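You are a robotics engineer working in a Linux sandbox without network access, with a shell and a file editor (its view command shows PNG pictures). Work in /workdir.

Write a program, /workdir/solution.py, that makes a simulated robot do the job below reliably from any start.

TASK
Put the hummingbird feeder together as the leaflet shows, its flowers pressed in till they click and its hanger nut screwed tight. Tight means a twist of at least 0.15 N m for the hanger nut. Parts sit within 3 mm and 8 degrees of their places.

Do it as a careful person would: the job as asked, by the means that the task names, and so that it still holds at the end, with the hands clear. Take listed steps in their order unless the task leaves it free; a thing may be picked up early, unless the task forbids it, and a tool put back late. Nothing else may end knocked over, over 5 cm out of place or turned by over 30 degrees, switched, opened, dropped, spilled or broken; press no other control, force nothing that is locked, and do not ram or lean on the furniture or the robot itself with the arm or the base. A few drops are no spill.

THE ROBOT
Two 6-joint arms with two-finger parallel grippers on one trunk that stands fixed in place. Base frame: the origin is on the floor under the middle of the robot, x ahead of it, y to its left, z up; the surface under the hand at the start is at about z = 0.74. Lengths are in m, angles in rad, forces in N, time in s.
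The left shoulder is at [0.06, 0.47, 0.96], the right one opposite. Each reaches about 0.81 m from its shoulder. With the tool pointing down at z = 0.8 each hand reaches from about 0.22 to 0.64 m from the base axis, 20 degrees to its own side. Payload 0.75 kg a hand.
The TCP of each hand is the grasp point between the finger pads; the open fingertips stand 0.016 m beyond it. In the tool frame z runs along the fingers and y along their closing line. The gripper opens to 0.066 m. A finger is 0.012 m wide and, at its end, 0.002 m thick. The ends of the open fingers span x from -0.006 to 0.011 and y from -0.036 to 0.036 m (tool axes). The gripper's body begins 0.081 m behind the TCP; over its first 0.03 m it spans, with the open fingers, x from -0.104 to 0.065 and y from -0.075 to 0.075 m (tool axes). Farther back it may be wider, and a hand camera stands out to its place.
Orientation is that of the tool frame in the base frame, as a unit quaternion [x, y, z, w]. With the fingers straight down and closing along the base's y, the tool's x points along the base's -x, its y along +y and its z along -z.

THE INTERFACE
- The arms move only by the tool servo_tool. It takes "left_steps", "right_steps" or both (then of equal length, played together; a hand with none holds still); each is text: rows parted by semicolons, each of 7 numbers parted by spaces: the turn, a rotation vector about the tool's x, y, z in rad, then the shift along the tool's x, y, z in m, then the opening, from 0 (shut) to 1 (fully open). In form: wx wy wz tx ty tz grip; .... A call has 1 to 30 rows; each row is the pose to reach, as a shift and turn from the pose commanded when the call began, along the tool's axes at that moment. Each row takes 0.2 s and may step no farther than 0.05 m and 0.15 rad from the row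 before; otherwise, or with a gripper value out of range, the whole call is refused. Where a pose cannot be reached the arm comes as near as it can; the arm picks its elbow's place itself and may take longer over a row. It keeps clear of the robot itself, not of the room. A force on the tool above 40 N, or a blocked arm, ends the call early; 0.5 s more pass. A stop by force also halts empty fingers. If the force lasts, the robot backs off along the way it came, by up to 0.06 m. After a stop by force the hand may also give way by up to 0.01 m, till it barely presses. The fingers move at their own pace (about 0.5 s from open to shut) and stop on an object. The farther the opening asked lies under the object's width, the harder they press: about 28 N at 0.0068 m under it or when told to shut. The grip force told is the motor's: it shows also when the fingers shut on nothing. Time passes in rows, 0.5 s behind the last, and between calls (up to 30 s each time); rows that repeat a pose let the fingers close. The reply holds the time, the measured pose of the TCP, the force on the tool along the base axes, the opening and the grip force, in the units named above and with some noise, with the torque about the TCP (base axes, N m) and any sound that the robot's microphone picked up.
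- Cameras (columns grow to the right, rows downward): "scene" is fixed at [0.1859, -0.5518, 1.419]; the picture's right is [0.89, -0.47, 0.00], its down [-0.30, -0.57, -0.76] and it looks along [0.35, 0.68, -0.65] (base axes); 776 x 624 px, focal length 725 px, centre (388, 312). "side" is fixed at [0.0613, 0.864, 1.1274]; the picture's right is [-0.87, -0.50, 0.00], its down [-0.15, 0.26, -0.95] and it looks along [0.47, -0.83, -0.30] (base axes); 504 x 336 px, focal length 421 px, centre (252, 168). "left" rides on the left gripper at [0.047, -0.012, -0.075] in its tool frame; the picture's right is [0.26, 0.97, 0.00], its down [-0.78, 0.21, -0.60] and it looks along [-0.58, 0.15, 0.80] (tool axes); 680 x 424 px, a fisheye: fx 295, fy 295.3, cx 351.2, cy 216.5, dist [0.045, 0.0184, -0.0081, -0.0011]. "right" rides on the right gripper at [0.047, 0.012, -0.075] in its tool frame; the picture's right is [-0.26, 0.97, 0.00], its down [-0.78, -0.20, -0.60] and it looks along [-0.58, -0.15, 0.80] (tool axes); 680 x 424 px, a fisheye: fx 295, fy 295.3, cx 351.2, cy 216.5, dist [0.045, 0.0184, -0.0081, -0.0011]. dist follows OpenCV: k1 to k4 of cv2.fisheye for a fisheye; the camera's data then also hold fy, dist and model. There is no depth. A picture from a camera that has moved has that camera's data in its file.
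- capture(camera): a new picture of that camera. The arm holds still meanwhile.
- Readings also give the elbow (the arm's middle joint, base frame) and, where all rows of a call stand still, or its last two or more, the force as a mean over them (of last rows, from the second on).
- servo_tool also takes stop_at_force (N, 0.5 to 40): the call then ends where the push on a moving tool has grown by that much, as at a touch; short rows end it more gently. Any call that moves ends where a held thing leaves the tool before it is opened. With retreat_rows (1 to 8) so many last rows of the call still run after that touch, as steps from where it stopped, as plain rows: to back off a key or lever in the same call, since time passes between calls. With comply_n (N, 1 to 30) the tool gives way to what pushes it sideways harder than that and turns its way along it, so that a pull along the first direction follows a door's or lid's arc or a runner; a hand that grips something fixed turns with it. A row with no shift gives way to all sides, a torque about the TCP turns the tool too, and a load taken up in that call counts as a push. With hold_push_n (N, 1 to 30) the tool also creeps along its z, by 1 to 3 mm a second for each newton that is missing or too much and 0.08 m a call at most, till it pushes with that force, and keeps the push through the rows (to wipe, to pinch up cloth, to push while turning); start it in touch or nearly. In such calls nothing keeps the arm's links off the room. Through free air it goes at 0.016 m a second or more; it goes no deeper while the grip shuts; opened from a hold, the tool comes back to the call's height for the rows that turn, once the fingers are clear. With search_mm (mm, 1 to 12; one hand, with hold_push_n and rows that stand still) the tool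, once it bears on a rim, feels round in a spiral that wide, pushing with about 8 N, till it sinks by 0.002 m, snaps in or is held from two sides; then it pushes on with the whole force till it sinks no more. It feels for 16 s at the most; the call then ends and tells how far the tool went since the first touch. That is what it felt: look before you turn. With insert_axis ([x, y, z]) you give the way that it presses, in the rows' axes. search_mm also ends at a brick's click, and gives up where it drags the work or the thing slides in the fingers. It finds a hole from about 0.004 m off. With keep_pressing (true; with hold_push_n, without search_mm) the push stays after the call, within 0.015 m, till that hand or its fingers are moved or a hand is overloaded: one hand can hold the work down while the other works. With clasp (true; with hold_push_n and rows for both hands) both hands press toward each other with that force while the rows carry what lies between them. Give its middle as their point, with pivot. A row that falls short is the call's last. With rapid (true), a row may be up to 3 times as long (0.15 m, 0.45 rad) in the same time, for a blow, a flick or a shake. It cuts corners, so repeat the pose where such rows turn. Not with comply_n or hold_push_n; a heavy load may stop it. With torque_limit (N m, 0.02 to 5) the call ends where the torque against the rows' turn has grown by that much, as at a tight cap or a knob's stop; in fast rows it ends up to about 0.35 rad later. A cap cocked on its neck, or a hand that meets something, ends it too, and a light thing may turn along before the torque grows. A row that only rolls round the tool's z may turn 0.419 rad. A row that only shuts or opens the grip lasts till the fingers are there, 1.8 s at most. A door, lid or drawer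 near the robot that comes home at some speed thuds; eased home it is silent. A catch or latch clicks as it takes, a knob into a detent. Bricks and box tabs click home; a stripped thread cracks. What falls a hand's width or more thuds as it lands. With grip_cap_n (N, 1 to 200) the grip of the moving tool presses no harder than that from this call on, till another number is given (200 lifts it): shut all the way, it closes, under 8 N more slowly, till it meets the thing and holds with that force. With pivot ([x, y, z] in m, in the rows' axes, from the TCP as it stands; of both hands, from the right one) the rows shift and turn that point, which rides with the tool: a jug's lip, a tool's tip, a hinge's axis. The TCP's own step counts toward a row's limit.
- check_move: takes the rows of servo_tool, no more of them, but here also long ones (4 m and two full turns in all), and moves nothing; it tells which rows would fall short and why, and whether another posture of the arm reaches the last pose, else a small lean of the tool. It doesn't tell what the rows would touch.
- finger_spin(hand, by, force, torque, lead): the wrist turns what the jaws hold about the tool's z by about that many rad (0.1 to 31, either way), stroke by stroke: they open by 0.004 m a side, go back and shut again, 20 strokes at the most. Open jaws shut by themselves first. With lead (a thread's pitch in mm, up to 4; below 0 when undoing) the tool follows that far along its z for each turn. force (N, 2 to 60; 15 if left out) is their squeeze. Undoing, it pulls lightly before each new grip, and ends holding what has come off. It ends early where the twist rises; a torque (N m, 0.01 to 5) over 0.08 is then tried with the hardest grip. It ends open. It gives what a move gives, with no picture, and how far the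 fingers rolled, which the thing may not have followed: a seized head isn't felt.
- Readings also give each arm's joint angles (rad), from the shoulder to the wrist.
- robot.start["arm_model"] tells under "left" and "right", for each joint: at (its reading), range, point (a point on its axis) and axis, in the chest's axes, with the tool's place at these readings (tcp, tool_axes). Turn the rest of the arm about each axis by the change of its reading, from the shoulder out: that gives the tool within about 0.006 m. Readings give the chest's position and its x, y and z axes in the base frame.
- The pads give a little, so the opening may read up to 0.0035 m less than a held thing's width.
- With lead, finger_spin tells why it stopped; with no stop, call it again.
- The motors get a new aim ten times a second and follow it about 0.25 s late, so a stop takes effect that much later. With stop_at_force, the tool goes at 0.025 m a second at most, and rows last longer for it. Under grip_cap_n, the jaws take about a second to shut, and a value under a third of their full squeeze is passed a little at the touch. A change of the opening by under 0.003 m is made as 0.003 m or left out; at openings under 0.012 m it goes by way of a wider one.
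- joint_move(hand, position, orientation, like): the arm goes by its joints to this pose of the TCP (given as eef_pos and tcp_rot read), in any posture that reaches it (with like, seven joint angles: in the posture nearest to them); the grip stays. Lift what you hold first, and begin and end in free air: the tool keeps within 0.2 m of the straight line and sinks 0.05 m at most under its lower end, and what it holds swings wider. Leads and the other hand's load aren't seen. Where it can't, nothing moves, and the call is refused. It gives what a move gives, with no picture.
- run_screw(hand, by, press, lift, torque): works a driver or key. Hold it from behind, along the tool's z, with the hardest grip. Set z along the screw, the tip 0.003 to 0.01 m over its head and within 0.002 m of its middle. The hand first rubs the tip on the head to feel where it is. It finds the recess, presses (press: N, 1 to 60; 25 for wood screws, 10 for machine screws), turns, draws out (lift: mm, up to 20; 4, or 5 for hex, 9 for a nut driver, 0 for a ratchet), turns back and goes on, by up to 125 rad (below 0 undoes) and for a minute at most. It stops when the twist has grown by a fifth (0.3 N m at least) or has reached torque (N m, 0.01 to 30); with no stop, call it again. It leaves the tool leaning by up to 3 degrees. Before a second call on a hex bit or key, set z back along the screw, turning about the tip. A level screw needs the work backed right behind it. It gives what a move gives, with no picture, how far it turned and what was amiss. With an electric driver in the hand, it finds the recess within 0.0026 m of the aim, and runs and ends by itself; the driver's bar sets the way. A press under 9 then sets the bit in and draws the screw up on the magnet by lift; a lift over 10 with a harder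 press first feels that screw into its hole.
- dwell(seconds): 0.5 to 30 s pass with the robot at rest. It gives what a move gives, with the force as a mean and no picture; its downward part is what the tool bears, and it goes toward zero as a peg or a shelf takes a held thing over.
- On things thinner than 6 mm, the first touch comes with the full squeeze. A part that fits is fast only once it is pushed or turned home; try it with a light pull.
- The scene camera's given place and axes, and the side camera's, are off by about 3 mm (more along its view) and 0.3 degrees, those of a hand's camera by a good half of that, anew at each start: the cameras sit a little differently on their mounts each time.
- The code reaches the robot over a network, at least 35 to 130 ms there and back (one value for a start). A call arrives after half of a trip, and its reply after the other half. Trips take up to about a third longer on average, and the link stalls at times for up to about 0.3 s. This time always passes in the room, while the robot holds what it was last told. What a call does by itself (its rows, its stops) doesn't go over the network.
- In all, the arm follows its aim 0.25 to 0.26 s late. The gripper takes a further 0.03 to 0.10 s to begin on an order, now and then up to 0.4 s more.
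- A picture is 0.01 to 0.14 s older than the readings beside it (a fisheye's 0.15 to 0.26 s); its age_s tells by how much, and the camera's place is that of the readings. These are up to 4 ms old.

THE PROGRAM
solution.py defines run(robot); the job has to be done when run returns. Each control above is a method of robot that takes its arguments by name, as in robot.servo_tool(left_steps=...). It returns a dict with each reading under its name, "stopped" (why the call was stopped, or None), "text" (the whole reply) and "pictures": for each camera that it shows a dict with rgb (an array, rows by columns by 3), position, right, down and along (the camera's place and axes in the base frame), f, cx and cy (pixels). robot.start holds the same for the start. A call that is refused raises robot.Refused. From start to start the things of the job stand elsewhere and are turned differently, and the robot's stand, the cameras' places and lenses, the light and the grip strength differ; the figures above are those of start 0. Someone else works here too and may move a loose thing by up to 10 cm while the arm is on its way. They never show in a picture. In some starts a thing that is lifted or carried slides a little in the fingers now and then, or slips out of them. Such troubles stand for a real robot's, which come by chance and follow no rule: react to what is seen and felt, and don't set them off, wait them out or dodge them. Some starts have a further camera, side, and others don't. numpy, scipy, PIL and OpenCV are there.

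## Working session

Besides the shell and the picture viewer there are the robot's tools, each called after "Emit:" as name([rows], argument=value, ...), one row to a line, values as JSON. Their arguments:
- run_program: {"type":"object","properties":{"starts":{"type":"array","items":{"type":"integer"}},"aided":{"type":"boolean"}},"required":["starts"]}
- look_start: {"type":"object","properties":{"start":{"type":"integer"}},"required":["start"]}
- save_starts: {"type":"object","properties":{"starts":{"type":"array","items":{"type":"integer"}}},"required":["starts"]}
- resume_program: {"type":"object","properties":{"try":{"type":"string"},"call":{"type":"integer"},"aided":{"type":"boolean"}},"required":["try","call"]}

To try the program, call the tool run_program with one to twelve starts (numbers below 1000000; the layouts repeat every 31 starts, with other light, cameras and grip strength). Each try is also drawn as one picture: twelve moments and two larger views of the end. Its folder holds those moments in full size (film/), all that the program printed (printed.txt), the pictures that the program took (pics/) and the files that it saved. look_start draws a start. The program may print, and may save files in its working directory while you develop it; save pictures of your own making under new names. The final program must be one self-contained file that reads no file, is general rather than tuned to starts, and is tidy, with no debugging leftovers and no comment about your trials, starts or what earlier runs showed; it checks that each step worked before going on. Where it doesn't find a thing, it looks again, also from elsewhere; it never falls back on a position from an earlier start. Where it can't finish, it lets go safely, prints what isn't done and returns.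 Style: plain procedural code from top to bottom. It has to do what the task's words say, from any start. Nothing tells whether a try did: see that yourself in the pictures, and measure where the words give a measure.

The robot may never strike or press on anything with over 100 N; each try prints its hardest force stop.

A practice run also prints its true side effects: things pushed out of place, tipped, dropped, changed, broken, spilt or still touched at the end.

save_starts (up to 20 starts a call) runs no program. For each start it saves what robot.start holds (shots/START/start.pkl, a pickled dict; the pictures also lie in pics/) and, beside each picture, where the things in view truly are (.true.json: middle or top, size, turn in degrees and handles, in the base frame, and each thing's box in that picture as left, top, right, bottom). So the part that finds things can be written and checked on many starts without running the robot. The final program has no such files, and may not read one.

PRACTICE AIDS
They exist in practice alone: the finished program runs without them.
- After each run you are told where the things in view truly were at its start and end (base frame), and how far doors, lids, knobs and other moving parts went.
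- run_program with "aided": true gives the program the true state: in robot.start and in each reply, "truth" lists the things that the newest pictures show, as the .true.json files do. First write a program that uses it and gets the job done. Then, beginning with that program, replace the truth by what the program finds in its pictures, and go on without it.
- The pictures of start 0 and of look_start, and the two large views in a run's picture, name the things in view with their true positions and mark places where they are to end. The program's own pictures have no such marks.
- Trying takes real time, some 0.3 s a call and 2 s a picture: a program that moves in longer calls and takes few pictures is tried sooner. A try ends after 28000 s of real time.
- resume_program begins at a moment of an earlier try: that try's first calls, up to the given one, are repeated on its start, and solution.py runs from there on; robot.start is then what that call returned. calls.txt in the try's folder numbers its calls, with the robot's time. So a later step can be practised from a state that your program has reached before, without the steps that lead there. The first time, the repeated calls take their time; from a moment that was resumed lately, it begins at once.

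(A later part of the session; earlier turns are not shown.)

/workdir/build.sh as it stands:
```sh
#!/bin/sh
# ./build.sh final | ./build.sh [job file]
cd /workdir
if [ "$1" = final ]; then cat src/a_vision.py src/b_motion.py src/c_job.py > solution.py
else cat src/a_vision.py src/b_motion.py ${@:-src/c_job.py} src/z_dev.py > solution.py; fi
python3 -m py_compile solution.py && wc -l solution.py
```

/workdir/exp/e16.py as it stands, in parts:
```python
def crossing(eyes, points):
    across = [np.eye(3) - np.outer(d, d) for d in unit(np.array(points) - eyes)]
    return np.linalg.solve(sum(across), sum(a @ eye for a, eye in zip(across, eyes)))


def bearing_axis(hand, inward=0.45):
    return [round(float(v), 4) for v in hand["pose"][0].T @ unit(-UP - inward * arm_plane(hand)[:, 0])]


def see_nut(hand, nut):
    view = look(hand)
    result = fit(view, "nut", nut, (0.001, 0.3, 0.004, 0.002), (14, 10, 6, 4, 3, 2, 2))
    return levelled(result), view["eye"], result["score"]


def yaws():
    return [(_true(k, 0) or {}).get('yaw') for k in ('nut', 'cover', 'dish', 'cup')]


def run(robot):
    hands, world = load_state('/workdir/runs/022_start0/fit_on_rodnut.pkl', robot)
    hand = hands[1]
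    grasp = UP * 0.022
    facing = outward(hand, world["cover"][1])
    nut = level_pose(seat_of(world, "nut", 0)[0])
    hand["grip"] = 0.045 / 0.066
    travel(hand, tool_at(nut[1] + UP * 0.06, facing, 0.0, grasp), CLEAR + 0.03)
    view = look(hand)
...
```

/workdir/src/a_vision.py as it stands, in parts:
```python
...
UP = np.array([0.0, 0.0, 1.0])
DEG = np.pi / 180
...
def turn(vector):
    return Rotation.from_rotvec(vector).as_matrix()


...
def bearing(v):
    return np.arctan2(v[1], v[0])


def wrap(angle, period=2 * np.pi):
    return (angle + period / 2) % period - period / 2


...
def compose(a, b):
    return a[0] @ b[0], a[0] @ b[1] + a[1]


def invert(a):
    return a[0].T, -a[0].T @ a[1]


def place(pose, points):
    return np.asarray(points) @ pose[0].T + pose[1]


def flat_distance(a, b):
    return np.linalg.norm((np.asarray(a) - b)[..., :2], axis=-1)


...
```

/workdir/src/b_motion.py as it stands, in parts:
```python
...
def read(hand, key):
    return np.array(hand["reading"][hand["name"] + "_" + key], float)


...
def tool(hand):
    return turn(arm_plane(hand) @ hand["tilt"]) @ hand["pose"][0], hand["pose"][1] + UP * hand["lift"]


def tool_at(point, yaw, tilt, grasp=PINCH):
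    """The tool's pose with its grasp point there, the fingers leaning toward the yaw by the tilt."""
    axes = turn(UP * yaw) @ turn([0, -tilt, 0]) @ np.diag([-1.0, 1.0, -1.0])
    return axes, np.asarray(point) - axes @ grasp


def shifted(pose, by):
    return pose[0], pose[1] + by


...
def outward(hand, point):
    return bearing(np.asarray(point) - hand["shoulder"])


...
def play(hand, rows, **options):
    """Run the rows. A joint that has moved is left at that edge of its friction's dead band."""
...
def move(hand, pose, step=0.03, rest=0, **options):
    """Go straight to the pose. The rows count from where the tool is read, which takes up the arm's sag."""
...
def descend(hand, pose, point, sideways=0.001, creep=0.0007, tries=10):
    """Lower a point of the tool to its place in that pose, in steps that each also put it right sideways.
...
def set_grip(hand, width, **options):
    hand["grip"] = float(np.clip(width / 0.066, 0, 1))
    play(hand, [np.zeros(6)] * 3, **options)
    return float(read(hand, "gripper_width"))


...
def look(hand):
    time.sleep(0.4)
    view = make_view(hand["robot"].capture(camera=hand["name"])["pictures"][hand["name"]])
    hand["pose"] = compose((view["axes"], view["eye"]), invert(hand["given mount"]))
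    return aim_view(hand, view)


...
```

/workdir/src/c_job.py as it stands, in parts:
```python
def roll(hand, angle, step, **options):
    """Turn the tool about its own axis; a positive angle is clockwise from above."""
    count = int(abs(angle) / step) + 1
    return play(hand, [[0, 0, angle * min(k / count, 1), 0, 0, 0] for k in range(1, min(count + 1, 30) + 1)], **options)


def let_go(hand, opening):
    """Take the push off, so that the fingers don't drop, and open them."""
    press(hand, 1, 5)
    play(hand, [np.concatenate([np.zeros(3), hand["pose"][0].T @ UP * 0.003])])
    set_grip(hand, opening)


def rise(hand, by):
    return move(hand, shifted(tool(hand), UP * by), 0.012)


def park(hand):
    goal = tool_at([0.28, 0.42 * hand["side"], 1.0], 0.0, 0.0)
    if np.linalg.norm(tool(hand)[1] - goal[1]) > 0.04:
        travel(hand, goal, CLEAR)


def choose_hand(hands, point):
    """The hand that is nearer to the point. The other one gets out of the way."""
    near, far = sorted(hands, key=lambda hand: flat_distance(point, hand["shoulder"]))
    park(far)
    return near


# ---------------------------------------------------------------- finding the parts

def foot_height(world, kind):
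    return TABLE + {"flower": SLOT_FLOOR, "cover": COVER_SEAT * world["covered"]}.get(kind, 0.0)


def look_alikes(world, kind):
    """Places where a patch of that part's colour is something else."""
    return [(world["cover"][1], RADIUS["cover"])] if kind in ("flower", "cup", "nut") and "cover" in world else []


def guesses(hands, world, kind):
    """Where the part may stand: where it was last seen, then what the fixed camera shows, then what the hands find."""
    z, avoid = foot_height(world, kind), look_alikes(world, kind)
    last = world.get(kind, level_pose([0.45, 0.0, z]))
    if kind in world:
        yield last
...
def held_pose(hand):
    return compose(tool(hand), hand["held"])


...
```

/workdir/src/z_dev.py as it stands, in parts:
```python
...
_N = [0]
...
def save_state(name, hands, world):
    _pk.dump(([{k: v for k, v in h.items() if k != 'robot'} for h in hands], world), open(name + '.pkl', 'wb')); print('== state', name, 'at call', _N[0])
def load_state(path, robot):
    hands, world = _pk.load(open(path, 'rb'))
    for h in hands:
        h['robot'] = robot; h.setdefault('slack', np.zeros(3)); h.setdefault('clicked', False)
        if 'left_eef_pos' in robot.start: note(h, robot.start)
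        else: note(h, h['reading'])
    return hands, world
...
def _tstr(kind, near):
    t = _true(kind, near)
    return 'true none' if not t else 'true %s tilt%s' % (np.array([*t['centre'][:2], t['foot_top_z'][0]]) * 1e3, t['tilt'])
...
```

```bash
cd /workdir && cat runs/023_start0/printed.txt | cut -c1-220
```

```text
#4 hover right t442 tcp[304.8 -11.3 914.8] tilt[-1.1 -0.9  0. ] lift3.7 F[1.  1.3 3.1] w45.6
#12 a-c[-0.7  1.   2.2] b-c[ 0.7 -1.4  2.5] c[304.8  -8.3 831.5] sc 0.42 0.55 true [304.  -4. 831.] tilt0 [-121.0, -156.0, -101.0, -111.0]
#20  roll 1.56 j7 1.55 z853.1 Fz 9.3 Tz 0.13 w26.1 sc 0.55 true [304.  -4. 831.] tilt0 yaw [150.0, -156.0]
   push 4 before [-3.4 -4.8  9.6] placed [0.3 0.4 0.1] shut [ 0.1  0.4 -0. ] pushed [ 0.4  0.5 -0.1] [-1.   1.6  6.2] rolled [ 0.5  0.1 -0.4] open [-1.7 -3.6 -0. ]
#26 a-c[-0.9  1.6  3. ] b-c[ 0.6 -1.5  2.3] c[304.4 -10.1 831.5] sc 0.60 0.53 true [303.  -6. 831.] tilt0 [150.0, -156.0, -101.0, -111.0]
#35  roll 3.14 j7 1.55 z852.2 Fz 6.7 Tz 0.12 w26.1 sc 0.53 true [303.  -6. 831.] tilt0 yaw [-30.0, -156.0]
   push 4 before [-0.5 -3.3 -0. ] placed [-0.6 -0.5 -0.4] shut [-0.3  0.  -0.5] pushed [-0.1  0.2 -0.6] [3.4 5.  8.6] rolled [-0.3  0.4 -1.3] open [-1.4 -1.3 -1.3]
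#41 a-c[-0.7  1.4  2.4] b-c[ 0.7 -1.6  2.6] c[303.9 -11.6 831.1] sc 0.59 0.46 true [302.  -7. 831.] tilt0 [-30.0, -156.0, -101.0, -111.0]
#51  roll 3.14 j7 1.55 z851.0 Fz 4.7 Tz 0.15 w26.1 sc 0.46 true [302.  -6. 830.] tilt0 yaw [151.0, -157.0]
   push 4 before [-2.2 -3.1 -0.9] placed [ 0.9  0.6 -1.3] shut [ 0.3  0.7 -1.6] pushed [ 0.5  0.8 -1.7] [3.6 5.5 7.9] rolled [-1.2  2.4 -2.2] open [-3.1 -0.7 -2.4]
#57 a-c[-0.5  1.1  1.7] b-c[ 0.8 -1.5  2.5] c[303.  -11.4 830.5] sc 0.57 0.52 true [302.  -7. 830.] tilt0 [151.0, -157.0, -101.0, -112.0]
#66  roll 3.14 j7 1.55 z850.8 Fz 13.3 Tz 0.15 w26.1 sc 0.52 true [302.  -8. 830.] tilt0 yaw [-29.0, -157.0]
   push 8 before [-1.3 -1.2 -2.5] placed [-0.8 -0.2 -0.4] shut [-0.7 -0.2 -0.5] pushed [-0.5  0.  -0.8] [ 3.   5.5 10.8] rolled [ 0.2  0.  -1.7] open [-1.4 -2.4 -1.8]
#72 a-c[-0.7  1.4  2.4] b-c[ 1.  -1.7  2.9] c[301.6 -15.  830.2] sc 0.63 0.60 true [300. -10. 830.] tilt0 [-29.0, -157.0, -102.0, -112.0]
#80  roll 3.14 j7 1.54 z850.4 Fz 8.0 Tz 0.17 w26.1 sc 0.60 true [299. -12. 829.] tilt0 yaw [152.0, -157.0]
   push 8 before [-0.2 -2.6 -1.6] placed [-0.2 -0.9 -0.5] shut [-0.4 -1.4 -0.6] pushed [ 0.  -1.2 -0.8] [ 2.6  5.9 10.2] rolled [-2.  -0.2 -1.9] open [-2.8 -4.  -1.9]
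#86 a-c[-0.4  1.2  1.9] b-c[ 0.8 -1.8  2.7] c[299.8 -18.2 829.6] sc 0.58 0.61 true [299. -14. 829.] tilt0 [151.0, -157.0, -102.0, -112.0]
#94  roll 3.14 j7 1.55 z848.9 Fz 12.5 Tz 0.17 w26.5 sc 0.61 true [299. -15. 829.] tilt0 yaw [-28.0, -158.0]
   push 8 before [-0.3 -4.5 -2.3] placed [-0.1  0.4 -0.6] shut [-0.3 -0.6 -0.4] pushed [ 0.1 -0.2 -1.2] [5.  8.6 8. ] rolled [ 0.3  0.3 -2.7] open [-2.4 -4.7 -2.7]
#100 a-c[-0.6  1.1  2. ] b-c[ 1.1 -2.   3.2] c[299.2 -21.1 829.2] sc 0.50 0.52 true [297. -17. 829.] tilt0 [-28.0, -158.0, -102.0, -112.0]
#105  roll 3.14 j7 1.55 z848.8 Fz 14.8 Tz 0.16 w26.5 sc 0.52 true [298. -17. 828.] tilt0 yaw [152.0, -158.0]
   push 12 before [-1.1 -2.8 -2.5] placed [-0.4  0.8  0.1] shut [-0.6  0.5  0.2] pushed [-0.1  1.  -0.7] [ 4.2  7.  11.2] rolled [ 0.1  1.1 -2.4] open [-3.6 -4.6 -2.9]
#111 a-c[-0.2  0.8  1.1] b-c[ 0.7 -1.4  2.3] c[296.3 -25.6 829. ] sc 0.48 0.47 true [295. -22. 828.] tilt0 [152.0, -158.0, -102.0, -112.0]
#120  roll 3.14 j7 1.55 z847.0 Fz 15.0 Tz 0.10 w26.1 sc 0.47 true [295. -22. 828.] tilt0 yaw [-28.0, -158.0]
   push 12 before [-1.9 -3.2 -3.1] placed [ 0.  -0.8 -2.2] shut [-0.1 -0.8 -2.3] pushed [ 0.5 -0.6 -2.7] [ 2.9  5.2 13.6] rolled [-0.9  0.3 -4.1] open [-4.2 -5.2 -5.3]
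#126 a-c[-1.   1.7  2.8] b-c[ 0.7 -1.6  2.5] c[293.8 -31.5 828.4] sc 0.44 0.46 true [292. -27. 828.] tilt0 [-28.0, -158.0, -102.0, -112.0]
#134  roll 3.14 j7 1.55 z849.8 Fz 12.9 Tz 0.15 w26.1 sc 0.46 true [293. -25. 827.] tilt0 yaw [153.0, -158.0]
   push 12 before [-2.3 -1.6 -4.8] placed [-0.  -0.1  0.9] shut [0.6 1.  1.6] pushed [1.6 2.7 1.1] [ 3.4  2.6 13.7] rolled [ 0.4  3.6 -0.6] open [-2.7 -0.8 -0.6]
== state s at call 137
```

```bash
cd /workdir && tail -2 runs/023_start0/calls.txt
python3 - <<'EOF'
s=open('/workdir/exp/e16.py').read()
i=s.index('def run(robot)')
s=s[:i]+'''def let_go(hand, opening):
    play(hand, [np.zeros(6)] * 6, hold_push_n=1, insert_axis=bearing_axis(hand))
    set_grip(hand, opening)


def run(robot):
    hands, world = load_state('/workdir/runs/023_start0/s.pkl', robot)
    hand = hands[1]
    grasp = UP * 0.022
    facing = outward(hand, world["cover"][1])
    nut = held_pose(hand)
    firm = False
    for stroke in range(8):
        a, ea, sa = see_nut(hand, nut)
        roll(hand, wrap(bearing(-tool(hand)[0][:, 0]) - facing) - np.pi / 2, 0.35)
        b, eb, sb = see_nut(hand, a)
        c = crossing([ea, eb], [a[1] + UP * 0.018, b[1] + UP * 0.018]) - UP * 0.018
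        print('#%d a-c%s b-c%s c%s sc %.2f %.2f' % (_N[0], (a[1] - c) * 1e3, (b[1] - c) * 1e3, c * 1e3, sa, sb), _tstr('nut', c), yaws())
        nut = b[0], c
        yaw = facing + np.pi / 2
        goal = tool_at(nut[1], yaw, 0.0, grasp)
        e0 = place(tool(hand), grasp) - c
        if e0[2] < -0.002 or flat_distance(e0, 0.0) > 0.002:
            move(hand, shifted(goal, UP * 0.012), 0.01)
        descend(hand, goal, grasp, 0.001)
        e1 = place(tool(hand), grasp) - c
        set_grip(hand, 0.0)
        hand["held"] = compose(invert(tool(hand)), nut)
        hand["held"][1][1] = 0.0
        push = 12
        play(hand, [np.zeros(6)] * 5, hold_push_n=push, insert_axis=bearing_axis(hand))
        e3 = place(tool(hand), grasp) - c; f3 = read(hand, 'contact_force')
        r = roll(hand, wrap(yaw - facing) + np.pi / 2, 0.25, hold_push_n=push, torque_limit=0.08)
        e4 = place(tool(hand), grasp) - c
        if r['stopped']:
            look(hand); print(yaws()); save_state('seated', hands, world)
            play(hand, [np.zeros(6)] * 8, hold_push_n=25, insert_axis=bearing_axis(hand))
            for k in range(10):
                roll(hand, 0.1, 0.05)
                look(hand); print('      ', yaws(), (place(tool(hand), grasp) - c) * 1e3, read(hand, 'contact_force'))
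                print('      j7 %.3f Tz %.3f' % (read(hand, 'joint angles')[6], read(hand, 'torque')[2]))
            break
        nut = held_pose(hand)
        nut[1][2] = c[2] - 0.0005
        let_go(hand, 0.042)
        e5 = place(tool(hand), grasp) - c
        print('   push', push, 'before', e0 * 1e3, 'placed', e1 * 1e3, 'pushed', e3 * 1e3, f3, 'rolled', e4 * 1e3, 'open', e5 * 1e3)
    save_state('s', hands, world)
'''
open('/workdir/exp/e17.py','w').write(s)
EOF
./build.sh src/c_job.py exp/e17.py
```

```text
453 619.8 s servo_tool
454 621.6 s servo_tool
1231 solution.py
```

Emit:
resume_program(try="023_start0", call=454, aided=true)

```text
start 0: the program ran to its end; ended at 724 s after 77 calls; force stops 0; side effects: hb hanger is still touched; hb moat is still touched; picture: runs/024_start0/film.png
truly, at the start (base frame, m): feeder dish middle [0.535, 0.095, 0.789], turned -121.0 degrees; feeder cover middle [0.42, 0.371, 0.755], turned -109.0 degrees; ant moat cup middle [0.571, -0.108, 0.754], turned -122.0 degrees; flower port middle [0.483, -0.061, 0.761], turned -92.0 degrees; flower port middle [0.481, -0.108, 0.761], turned -92.0 degrees; flower port middle [0.479, -0.155, 0.761], turned -92.0 degrees; flower port middle [0.477, -0.202, 0.761], turned -92.0 degrees; flower port middle [0.475, -0.249, 0.761], turned -92.0 degrees; hanger nut middle [0.583, -0.219, 0.766], turned -119.0 degrees; flower holder middle [0.479, -0.155, 0.749], turned -92.0 degrees
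truly, at the end (base frame, m): feeder dish middle [0.288, -0.036, 0.789], turned -115.0 degrees; feeder cover middle [0.288, -0.035, 0.782], turned -170.0 degrees; ant moat cup middle [0.288, -0.035, 0.811], turned 57.0 degrees; flower port middle [0.336, -0.01, 0.784], turned -99.0 degrees; flower port middle [0.279, 0.018, 0.784], turned -95.0 degrees; flower port middle [0.327, -0.073, 0.784], turned -98.0 degrees; flower port middle [0.235, -0.028, 0.784], turned -104.0 degrees; flower port middle [0.264, -0.084, 0.784], turned -102.0 degrees; hanger nut middle [0.288, -0.036, 0.852], turned 179.0 degrees; flower holder middle [0.476, -0.162, 0.749], turned -92.0 degrees
0, -102.0, -113.0]
#13  roll 3.14 j7 1.54 z846.8 Fz 14.1 Tz 0.12 w26.1 sc 0.56 true [290. -30. 827.] tilt0 yaw [-25.0, -158.0]
   push 12 before [-1.7 -1.6  0. ] placed [ 0.1 -0.7 -1.1] pushed [ 0.3 -0.9 -1.6] [ 2.8  2.5 15.3] rolled [-1.3  0.2 -2.7] open [-1.5  0.1 -2.8]
#18 a-c[-0.6  1.2  2. ] b-c[ 0.9 -1.7  2.7] c[291.5 -34.2 827.4] sc 0.61 0.57 true [290. -30. 827.] tilt0 [-25.0, -158.0, -102.0, -71.0]
#27  roll 3.14 j7 1.55 z845.6 Fz 13.9 Tz 0.08 w26.1 sc 0.57 true [290. -30. 826.] tilt0 yaw [157.0, -158.0]
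   push 12 before [-1.5 -3.3 -6.8] placed [ 0.2  0.1 -1.8] pushed [ 0.2  0.4 -2.5] [ 3.8  3.7 14.4] rolled [-0.4  0.8 -3.8] open [-0.7  0.6 -4. ]
#32 a-c[-0.3  1.1  1.5] b-c[ 1.3 -2.3  3.8] c[291.7 -34.  826.8] sc 0.53 0.48 true [290. -30. 826.] tilt0 [157.0, -158.0, -102.0, -53.0]
#40  roll 3.14 j7 1.55 z844.8 Fz 15.0 Tz 0.07 w24.6 sc 0.48 true [290. -31. 826.] tilt0 yaw [-10.0, -158.0]
   push 12 before [-2.  -3.2 -6.8] placed [-0.2 -1.2 -1.1] pushed [-0.1 -0.8 -1.7] [ 2.6  3.7 14.2] rolled [-2.9  1.  -4. ] open [-3.3  0.9 -4.1]
#45 a-c[-1.   1.5  2.5] b-c[ 0.8 -1.4  2.3] c[290.9 -35.6 826.3] sc 0.61 0.51 true [290. -31. 826.] tilt0 [-10.0, -158.0, -102.0, 70.0]
   [55 servo_tool] stopped in row 10 (right hand): the torque grew by the amount asked; the commanded pose is now the measured one
#55  roll 3.14 j7 0.59 z845.8 Fz 0.4 Tz -0.10 w24.2 sc 0.51 true [290. -31. 825.] tilt0 yaw [-132.0, -159.0]
[-132.0, -159.0, -103.0, 69.0]
== state seated at call 56
       [-134.0, -159.0, -103.0, 69.0] [  0.2   1.3 -11.3] [ 2.2  4.8 19.3]
      j7 0.668 Tz 0.250
       [-139.0, -159.0, -103.0, 69.0] [  0.3   1.4 -11.8] [ 3.   4.6 17.7]
      j7 0.764 Tz 0.310
       [-143.0, -159.0, -103.0, 69.0] [ -0.3   1.2 -12.6] [ 3.4  5.6 15.9]
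      j7 0.866 Tz 0.340
       [-148.0, -159.0, -103.0, 69.0] [ -0.2   1.2 -12.7] [ 2.7  5.9 17.3]
      j7 0.967 Tz 0.350
       [-154.0, -160.0, -104.0, 68.0] [ -0.3   1.  -12.7] [ 2.6  5.1 15.8]
      j7 1.066 Tz 0.340
       [-160.0, -161.0, -105.0, 66.0] [ -0.4   0.3 -12.8] [ 0.3  1.5 16.2]
      j7 1.162 Tz 0.320
       [-165.0, -162.0, -107.0, 65.0] [ -0.7  -0.1 -12.8] [ 1.1 -0.1 15.9]
      j7 1.262 Tz 0.350
       [-171.0, -163.0, -107.0, 65.0] [ -0.6   0.2 -12.8] [ 1.6  3.5 17.9]
      j7 1.361 Tz 0.340
       [-176.0, -166.0, -110.0, 62.0] [ -1.3  -1.  -14.9] [ 0.   0.5 14.8]
      j7 1.477 Tz 0.350
       [179.0, -170.0, -115.0, 57.0] [ -1.7  -2.1 -15.8] [-1.7 -3.3 15.2]
      j7 1.562 Tz 0.390
== state s at call 77
```

```bash
cd /workdir && cat runs/024_start0/printed.txt | cut -c1-220 | head -20
```

```text
#3 a-c[-0.7  1.3  2.2] b-c[ 0.9 -1.6  2.8] c[292.1 -33.1 827.4] sc 0.59 0.56 true [291. -29. 827.] tilt0 [153.0, -158.0, -102.0, -113.0]
#13  roll 3.14 j7 1.54 z846.8 Fz 14.1 Tz 0.12 w26.1 sc 0.56 true [290. -30. 827.] tilt0 yaw [-25.0, -158.0]
   push 12 before [-1.7 -1.6  0. ] placed [ 0.1 -0.7 -1.1] pushed [ 0.3 -0.9 -1.6] [ 2.8  2.5 15.3] rolled [-1.3  0.2 -2.7] open [-1.5  0.1 -2.8]
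#18 a-c[-0.6  1.2  2. ] b-c[ 0.9 -1.7  2.7] c[291.5 -34.2 827.4] sc 0.61 0.57 true [290. -30. 827.] tilt0 [-25.0, -158.0, -102.0, -71.0]
#27  roll 3.14 j7 1.55 z845.6 Fz 13.9 Tz 0.08 w26.1 sc 0.57 true [290. -30. 826.] tilt0 yaw [157.0, -158.0]
   push 12 before [-1.5 -3.3 -6.8] placed [ 0.2  0.1 -1.8] pushed [ 0.2  0.4 -2.5] [ 3.8  3.7 14.4] rolled [-0.4  0.8 -3.8] open [-0.7  0.6 -4. ]
#32 a-c[-0.3  1.1  1.5] b-c[ 1.3 -2.3  3.8] c[291.7 -34.  826.8] sc 0.53 0.48 true [290. -30. 826.] tilt0 [157.0, -158.0, -102.0, -53.0]
#40  roll 3.14 j7 1.55 z844.8 Fz 15.0 Tz 0.07 w24.6 sc 0.48 true [290. -31. 826.] tilt0 yaw [-10.0, -158.0]
   push 12 before [-2.  -3.2 -6.8] placed [-0.2 -1.2 -1.1] pushed [-0.1 -0.8 -1.7] [ 2.6  3.7 14.2] rolled [-2.9  1.  -4. ] open [-3.3  0.9 -4.1]
#45 a-c[-1.   1.5  2.5] b-c[ 0.8 -1.4  2.3] c[290.9 -35.6 826.3] sc 0.61 0.51 true [290. -31. 826.] tilt0 [-10.0, -158.0, -102.0, 70.0]
   [55 servo_tool] stopped in row 10 (right hand): the torque grew by the amount asked; the commanded pose is now the measured one
#55  roll 3.14 j7 0.59 z845.8 Fz 0.4 Tz -0.10 w24.2 sc 0.51 true [290. -31. 825.] tilt0 yaw [-132.0, -159.0]
[-132.0, -159.0, -103.0, 69.0]
== state seated at call 56
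       [-134.0, -159.0, -103.0, 69.0] [  0.2   1.3 -11.3] [ 2.2  4.8 19.3]
      j7 0.668 Tz 0.250
       [-139.0, -159.0, -103.0, 69.0] [  0.3   1.4 -11.8] [ 3.   4.6 17.7]
      j7 0.764 Tz 0.310
       [-143.0, -159.0, -103.0, 69.0] [ -0.3   1.2 -12.6] [ 3.4  5.6 15.9]
      j7 0.866 Tz 0.340
```

```bash
cd /workdir
python3 - <<'EOF'
s=open('/workdir/exp/e17.py').read()
i=s.index('def run(robot)')
s=s[:i]+'''def run(robot):
    hands, world = load_state('/workdir/runs/024_start0/seated.pkl', robot)
    hand = hands[1]
    grasp = UP * 0.022
    facing = outward(hand, world["cover"][1])
    nut = held_pose(hand)
    let_go(hand, 0.042)
    rise(hand, 0.03)
    nut, _, sc = see_nut(hand, nut)
    c = np.array([0.2909, -0.0356, 0.8258])
    print(nut[1] * 1e3, bearing(nut[0][:, 0]) / DEG, sc)
    yaw = facing + wrap(bearing(nut[0][:, 0]) - facing - 0.5, np.pi) + 0.5
    tip = np.array([0.001, 0, 0.016])
    descend(hand, tool_at(c + UP * 0.028, yaw, 0.0, tip), tip, 0.001)
    def show(tag): look(hand); print(tag, yaws(), (place(tool(hand), tip) - c) * 1e3, read(hand, 'contact_force'), 'w%.1f j7 %.3f Tz %.3f' % (read(hand, 'gripper_width') * 1e3, read(hand, 'joint angles')[6], read(hand, 'torque')[2]))
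    show('placed')
    set_grip(hand, 0.0); show('shut')
    for f in (12, 25, 28):
        play(hand, [np.zeros(6)] * 8, hold_push_n=f, insert_axis=bearing_axis(hand)); show('push %d' % f)
    for k in range(14):
        play(hand, [[0, 0, 0.05, 0, 0, 0], [0, 0, 0.1, 0, 0, 0], [0, 0, 0.1, 0, 0, 0]]); show('roll')
    save_state('s', hands, world)
'''
open('/workdir/exp/e18.py','w').write(s)
EOF
./build.sh src/c_job.py exp/e18.py
```

```text
1210 solution.py
```

Emit:
resume_program(try="024_start0", call=510, aided=true)

```text
start 0: the program ran to its end; ended at 744 s after 41 calls; force stops 0; side effects: hb moat is still touched; hb hanger is still touched; picture: runs/025_start0/film.png
truly, at the start (base frame, m): feeder dish middle [0.535, 0.095, 0.789], turned -121.0 degrees; feeder cover middle [0.42, 0.371, 0.755], turned -109.0 degrees; ant moat cup middle [0.571, -0.108, 0.754], turned -122.0 degrees; flower port middle [0.483, -0.061, 0.761], turned -92.0 degrees; flower port middle [0.481, -0.108, 0.761], turned -92.0 degrees; flower port middle [0.479, -0.155, 0.761], turned -92.0 degrees; flower port middle [0.477, -0.202, 0.761], turned -92.0 degrees; flower port middle [0.475, -0.249, 0.761], turned -92.0 degrees; hanger nut middle [0.583, -0.219, 0.766], turned -119.0 degrees; flower holder middle [0.479, -0.155, 0.749], turned -92.0 degrees
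truly, at the end (base frame, m): feeder dish middle [0.299, -0.065, 0.789], turned 178.0 degrees; feeder cover middle [0.3, -0.065, 0.782], turned 123.0 degrees; ant moat cup middle [0.3, -0.065, 0.811], turned -10.0 degrees; flower port middle [0.342, -0.1, 0.784], turned -166.0 degrees; flower port middle [0.345, -0.036, 0.784], turned -162.0 degrees; flower port middle [0.28, -0.116, 0.784], turned -165.0 degrees; flower port middle [0.286, -0.013, 0.784], turned -171.0 degrees; flower port middle [0.246, -0.062, 0.784], turned -169.0 degrees; hanger nut middle [0.299, -0.065, 0.852], turned 130.0 degrees; flower holder middle [0.476, -0.162, 0.749], turned -92.0 degrees
[289.6 -34.2 828. ] 48.111179841006944 0.6043956043956044
placed [-132.0, -159.0, -103.0, 69.0] [-4.  -3.2 21.8] [ 0.1  0.5 -3.8] w42.1 j7 0.588 Tz 0.020
shut [-154.0, -176.0, -121.0, 51.0] [-3.9 -0.8 26.2] [-0.4  0.8 -3.8] w3.1 j7 0.586 Tz 0.000
push 12 [-153.0, -176.0, -121.0, 51.0] [-2.9  0.1 25.8] [ 3.1  5.4 13.6] w3.1 j7 0.588 Tz -0.070
push 25 [-153.0, -176.0, -121.0, 51.0] [-2.4  0.3 25.3] [ 1.6  3.2 30.7] w3.1 j7 0.588 Tz -0.090
push 28 [-153.0, -176.0, -121.0, 51.0] [-2.2  0.3 25.2] [ 1.9  4.1 35.7] w3.1 j7 0.588 Tz -0.080
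roll [-155.0, -176.0, -121.0, 51.0] [-2.2  0.6 25. ] [ 0.6  0.1 33.1] w3.1 j7 0.665 Tz 0.270
roll [-160.0, -176.0, -121.0, 51.0] [-2.4  1.2 24.8] [ 1.6  3.4 33.1] w3.5 j7 0.768 Tz 0.340
roll [-165.0, -176.0, -121.0, 51.0] [-2.3  1.8 25.1] [ 1.2  4.6 33.7] w3.5 j7 0.862 Tz 0.420
roll [-166.0, -176.0, -121.0, 51.0] [-2.7  2.3 24.6] [ 2.   4.3 31.7] w4.7 j7 0.960 Tz 0.480
roll [-167.0, -177.0, -121.0, 51.0] [-3.   2.4 24.1] [-1.6 -1.6 28.3] w5.9 j7 1.059 Tz 0.520
roll [-171.0, -180.0, -124.0, 48.0] [-3.2  1.6 23.2] [ 0.1  1.5 28.5] w6.2 j7 1.166 Tz 0.450
roll [-173.0, 179.0, -126.0, 46.0] [-3.3  1.4 22.4] [ 0.4  1.1 28.8] w7.0 j7 1.264 Tz 0.470
roll [178.0, 170.0, -134.0, 38.0] [-2.1 -0.  20.9] [ 2.7  3.  27. ] w5.9 j7 1.363 Tz 0.380
roll [177.0, 170.0, -135.0, 37.0] [-2.1  0.5 20.1] [ 2.5  4.9 27.8] w6.6 j7 1.464 Tz 0.410
roll [150.0, 143.0, -161.0, 11.0] [-2.6 -4.9 11.4] [ 1.1  0.7 19.3] w0.0 j7 1.569 Tz 0.200
roll [148.0, 141.0, -163.0, 9.0] [-1.6 -5.3 11.4] [ 3.1  3.2 19.1] w0.0 j7 1.669 Tz 0.290
roll [140.0, 133.0, -171.0, 1.0] [-2.5 -7.9  5.4] [ 2.6  3.5 14.6] w0.0 j7 1.775 Tz 0.210
roll [138.0, 131.0, -173.0, -1.0] [-1.6 -8.4  5.1] [ 3.1  2.  14.6] w0.0 j7 1.871 Tz 0.320
   [40 servo_tool] stopped in row 3 (right hand): the held thing left the tool; the commanded pose is now the measured one
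roll [130.0, 123.0, 178.0, -10.0] [ -2.9 -11.8  -0.1] [0.6 1.5 3.6] w0.0 j7 1.976 Tz 0.030
== state s at call 41
```

```bash
cd /workdir && cat runs/025_start0/printed.txt | cut -c1-220 | head -8
```

```text
[289.6 -34.2 828. ] 48.111179841006944 0.6043956043956044
placed [-132.0, -159.0, -103.0, 69.0] [-4.  -3.2 21.8] [ 0.1  0.5 -3.8] w42.1 j7 0.588 Tz 0.020
shut [-154.0, -176.0, -121.0, 51.0] [-3.9 -0.8 26.2] [-0.4  0.8 -3.8] w3.1 j7 0.586 Tz 0.000
push 12 [-153.0, -176.0, -121.0, 51.0] [-2.9  0.1 25.8] [ 3.1  5.4 13.6] w3.1 j7 0.588 Tz -0.070
push 25 [-153.0, -176.0, -121.0, 51.0] [-2.4  0.3 25.3] [ 1.6  3.2 30.7] w3.1 j7 0.588 Tz -0.090
push 28 [-153.0, -176.0, -121.0, 51.0] [-2.2  0.3 25.2] [ 1.9  4.1 35.7] w3.1 j7 0.588 Tz -0.080
roll [-155.0, -176.0, -121.0, 51.0] [-2.2  0.6 25. ] [ 0.6  0.1 33.1] w3.1 j7 0.665 Tz 0.270
roll [-160.0, -176.0, -121.0, 51.0] [-2.4  1.2 24.8] [ 1.6  3.4 33.1] w3.5 j7 0.768 Tz 0.340
```

```bash
cd /workdir
python3 - <<'EOF'
s=open('/workdir/exp/e17.py').read()
i=s.index('def run(robot)')
s=s[:i]+'''def run(robot):
    hands, world = load_state('/workdir/runs/024_start0/seated.pkl', robot)
    hand = hands[1]
    facing = outward(hand, world["cover"][1])
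    nut = held_pose(hand)
    let_go(hand, 0.042)
    rise(hand, 0.035)
    nut, _, sc = see_nut(hand, nut)
    c = np.array([0.2909, -0.0356, 0.8258])
    yaw = facing + wrap(bearing(nut[0][:, 0]) - facing - 0.5, np.pi) + 0.5
    tip = np.array([0.002, 0, 0.016])
    move(hand, tool_at(c + UP * 0.045, yaw, 0.0, tip), 0.01, 1)
    descend(hand, tool_at(c + UP * 0.029, yaw, 0.0, tip), tip, 0.001)
    def show(tag):
        look(hand); y = yaws(); print(tag, 'rel %.0f dish %.0f cup %.0f cov %.0f' % (wrap(y[0] - y[2], 360), y[2], wrap(y[3] - y[2], 360), wrap(y[1] - y[2], 360)), (place(tool(hand), tip) - c) * 1e3, read(hand, 'contact_force'), 'w%.1f j7 %.3f Tz %.2f' % (read(hand, 'gripper_width') * 1e3, read(hand, 'joint angles')[6], read(hand, 'torque')[2]))
    def step(a): play(hand, [[0, 0, a / 2, 0, 0, 0], [0, 0, a, 0, 0, 0], [0, 0, a, 0, 0, 0]])
    def push(f): play(hand, [np.zeros(6)] * 8, hold_push_n=f, insert_axis=bearing_axis(hand)); show('push %d' % f)
    show('placed')
    set_grip(hand, 0.0); show('shut')
    push(15)
    for k in range(7): step(0.07); show('roll')
    push(28)
    for k in range(8):
        step(0.07); show('roll')
        if read(hand, 'torque')[2] > 0.45: break
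    step(-0.12); show('back')
    push(18)
    for k in range(12): step(-0.07); show('undo')
'''
open('/workdir/exp/e19.py','w').write(s)
EOF
./build.sh src/c_job.py exp/e19.py
```

```text
1216 solution.py
```

Emit:
resume_program(try="024_start0", call=510, aided=true)

```text
start 0: the program ran to its end; ended at 759 s after 59 calls; force stops 0; side effects: hb hanger is still touched; picture: runs/026_start0/film.png
truly, at the start (base frame, m): feeder dish middle [0.535, 0.095, 0.789], turned -121.0 degrees; feeder cover middle [0.42, 0.371, 0.755], turned -109.0 degrees; ant moat cup middle [0.571, -0.108, 0.754], turned -122.0 degrees; flower port middle [0.483, -0.061, 0.761], turned -92.0 degrees; flower port middle [0.481, -0.108, 0.761], turned -92.0 degrees; flower port middle [0.479, -0.155, 0.761], turned -92.0 degrees; flower port middle [0.477, -0.202, 0.761], turned -92.0 degrees; flower port middle [0.475, -0.249, 0.761], turned -92.0 degrees; hanger nut middle [0.583, -0.219, 0.766], turned -119.0 degrees; flower holder middle [0.479, -0.155, 0.749], turned -92.0 degrees
truly, at the end (base frame, m): feeder dish middle [0.288, -0.031, 0.789], turned -112.0 degrees; feeder cover middle [0.289, -0.03, 0.782], turned -167.0 degrees; ant moat cup middle [0.288, -0.03, 0.811], turned 60.0 degrees; flower port middle [0.335, -0.003, 0.784], turned -96.0 degrees; flower port middle [0.277, 0.022, 0.784], turned -92.0 degrees; flower port middle [0.329, -0.066, 0.784], turned -95.0 degrees; flower port middle [0.235, -0.025, 0.784], turned -101.0 degrees; flower port middle [0.267, -0.08, 0.784], turned -99.0 degrees; hanger nut middle [0.288, -0.031, 0.852], turned -111.0 degrees; flower holder middle [0.476, -0.162, 0.749], turned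 -92.0 degrees
placed rel -29 dish -103 cup 172 cov -56 [-0.1 -0.8 29.7] [ 0.1 -1.2  2. ] w42.1 j7 0.213 Tz 0.05
shut rel -29 dish -104 cup 172 cov -55 [-0.4  0.1 30. ] [2.9 3.7 5.4] w0.0 j7 0.213 Tz 0.10
push 15 rel -29 dish -104 cup 172 cov -55 [ 0.1  0.5 29.8] [ 3.1  5.2 18.2] w0.0 j7 0.213 Tz 0.05
roll rel -32 dish -104 cup 172 cov -55 [ 0.3  0.4 29.7] [ 3.3  4.8 17.7] w0.0 j7 0.274 Tz 0.23
roll rel -36 dish -104 cup 172 cov -55 [ 0.3  0.7 29.8] [ 3.1  4.3 17.1] w0.0 j7 0.347 Tz 0.30
roll rel -40 dish -104 cup 172 cov -55 [ 0.4  0.5 29.8] [ 3.3  3.7 16.9] w0.0 j7 0.408 Tz 0.35
roll rel -44 dish -104 cup 172 cov -56 [ 0.3  0.9 29.9] [ 3.6  2.6 17.7] w0.0 j7 0.478 Tz 0.36
roll rel -46 dish -106 cup 172 cov -55 [ 0.1  1.4 29.7] [ 1.9  3.8 16.5] w0.0 j7 0.548 Tz 0.44
roll rel -47 dish -109 cup 172 cov -55 [-0.1  1.3 29.7] [ 3.   2.9 16.9] w0.0 j7 0.621 Tz 0.43
roll rel -47 dish -112 cup 172 cov -56 [-0.6  2.1 29.5] [ 2.2  2.8 16.6] w0.0 j7 0.684 Tz 0.41
push 28 rel -48 dish -112 cup 172 cov -56 [ 0.3  2.6 29.3] [ 5.   7.4 33.5] w0.0 j7 0.695 Tz 0.26
roll rel -51 dish -112 cup 172 cov -56 [ 0.5  2.9 29.3] [ 2.8  1.2 32.8] w0.0 j7 0.750 Tz 0.47
back rel -48 dish -112 cup 172 cov -56 [ 0.1  2.9 29.1] [-0.1  0.1 31.4] w0.0 j7 0.672 Tz -0.34
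push 18 rel -47 dish -112 cup 172 cov -56 [ 0.   3.  29.3] [-1.9 -4.8 23.1] w0.0 j7 0.665 Tz -0.20
undo rel -44 dish -112 cup 172 cov -56 [ 0.1  2.8 29.3] [ 0.8  1.1 28.3] w0.0 j7 0.600 Tz -0.27
undo rel -40 dish -112 cup 172 cov -56 [-0.   2.8 29.3] [ 1.4  2.6 26.6] w0.0 j7 0.532 Tz -0.32
undo rel -35 dish -112 cup 172 cov -56 [-0.1  3.  29.1] [ 0.8  2.  27.1] w0.0 j7 0.461 Tz -0.26
undo rel -31 dish -112 cup 172 cov -55 [-0.4  2.5 29.5] [ 1.1  1.3 27.7] w0.0 j7 0.386 Tz -0.23
undo rel -27 dish -112 cup 172 cov -55 [-0.4  2.8 29.3] [ 1.3  1.5 25.8] w0.0 j7 0.318 Tz -0.20
undo rel -23 dish -112 cup 172 cov -55 [-0.4  2.7 29.5] [ 0.9  1.1 27.7] w0.0 j7 0.248 Tz -0.19
undo rel -19 dish -112 cup 172 cov -55 [-0.7  2.7 29.3] [ 0.9  0.5 26.6] w0.0 j7 0.178 Tz -0.19
undo rel -15 dish -112 cup 172 cov -55 [-0.4  2.6 29.3] [ 1.   2.  27.8] w0.0 j7 0.106 Tz -0.14
undo rel -11 dish -112 cup 172 cov -55 [-0.5  2.7 29.3] [ 1.2  2.9 27.2] w0.0 j7 0.030 Tz -0.18
undo rel -7 dish -112 cup 172 cov -55 [-0.7  2.5 29.4] [-0.2  1.7 26.2] w0.0 j7 -0.037 Tz -0.17
undo rel -3 dish -112 cup 172 cov -55 [-0.7  2.5 29.5] [-0.1  1.7 27.7] w0.0 j7 -0.105 Tz -0.16
undo rel 1 dish -112 cup 172 cov -55 [-0.5  2.6 29.5] [ 3.6  5.  29.3] w0.0 j7 -0.175 Tz -0.15
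```

```bash
cd /workdir && cat runs/026_start0/printed.txt | cut -c1-220 | head -14
```

```text
placed rel -29 dish -103 cup 172 cov -56 [-0.1 -0.8 29.7] [ 0.1 -1.2  2. ] w42.1 j7 0.213 Tz 0.05
shut rel -29 dish -104 cup 172 cov -55 [-0.4  0.1 30. ] [2.9 3.7 5.4] w0.0 j7 0.213 Tz 0.10
push 15 rel -29 dish -104 cup 172 cov -55 [ 0.1  0.5 29.8] [ 3.1  5.2 18.2] w0.0 j7 0.213 Tz 0.05
roll rel -32 dish -104 cup 172 cov -55 [ 0.3  0.4 29.7] [ 3.3  4.8 17.7] w0.0 j7 0.274 Tz 0.23
roll rel -36 dish -104 cup 172 cov -55 [ 0.3  0.7 29.8] [ 3.1  4.3 17.1] w0.0 j7 0.347 Tz 0.30
roll rel -40 dish -104 cup 172 cov -55 [ 0.4  0.5 29.8] [ 3.3  3.7 16.9] w0.0 j7 0.408 Tz 0.35
roll rel -44 dish -104 cup 172 cov -56 [ 0.3  0.9 29.9] [ 3.6  2.6 17.7] w0.0 j7 0.478 Tz 0.36
roll rel -46 dish -106 cup 172 cov -55 [ 0.1  1.4 29.7] [ 1.9  3.8 16.5] w0.0 j7 0.548 Tz 0.44
roll rel -47 dish -109 cup 172 cov -55 [-0.1  1.3 29.7] [ 3.   2.9 16.9] w0.0 j7 0.621 Tz 0.43
roll rel -47 dish -112 cup 172 cov -56 [-0.6  2.1 29.5] [ 2.2  2.8 16.6] w0.0 j7 0.684 Tz 0.41
push 28 rel -48 dish -112 cup 172 cov -56 [ 0.3  2.6 29.3] [ 5.   7.4 33.5] w0.0 j7 0.695 Tz 0.26
roll rel -51 dish -112 cup 172 cov -56 [ 0.5  2.9 29.3] [ 2.8  1.2 32.8] w0.0 j7 0.750 Tz 0.47
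back rel -48 dish -112 cup 172 cov -56 [ 0.1  2.9 29.1] [-0.1  0.1 31.4] w0.0 j7 0.672 Tz -0.34
push 18 rel -47 dish -112 cup 172 cov -56 [ 0.   3.  29.3] [-1.9 -4.8 23.1] w0.0 j7 0.665 Tz -0.20
```

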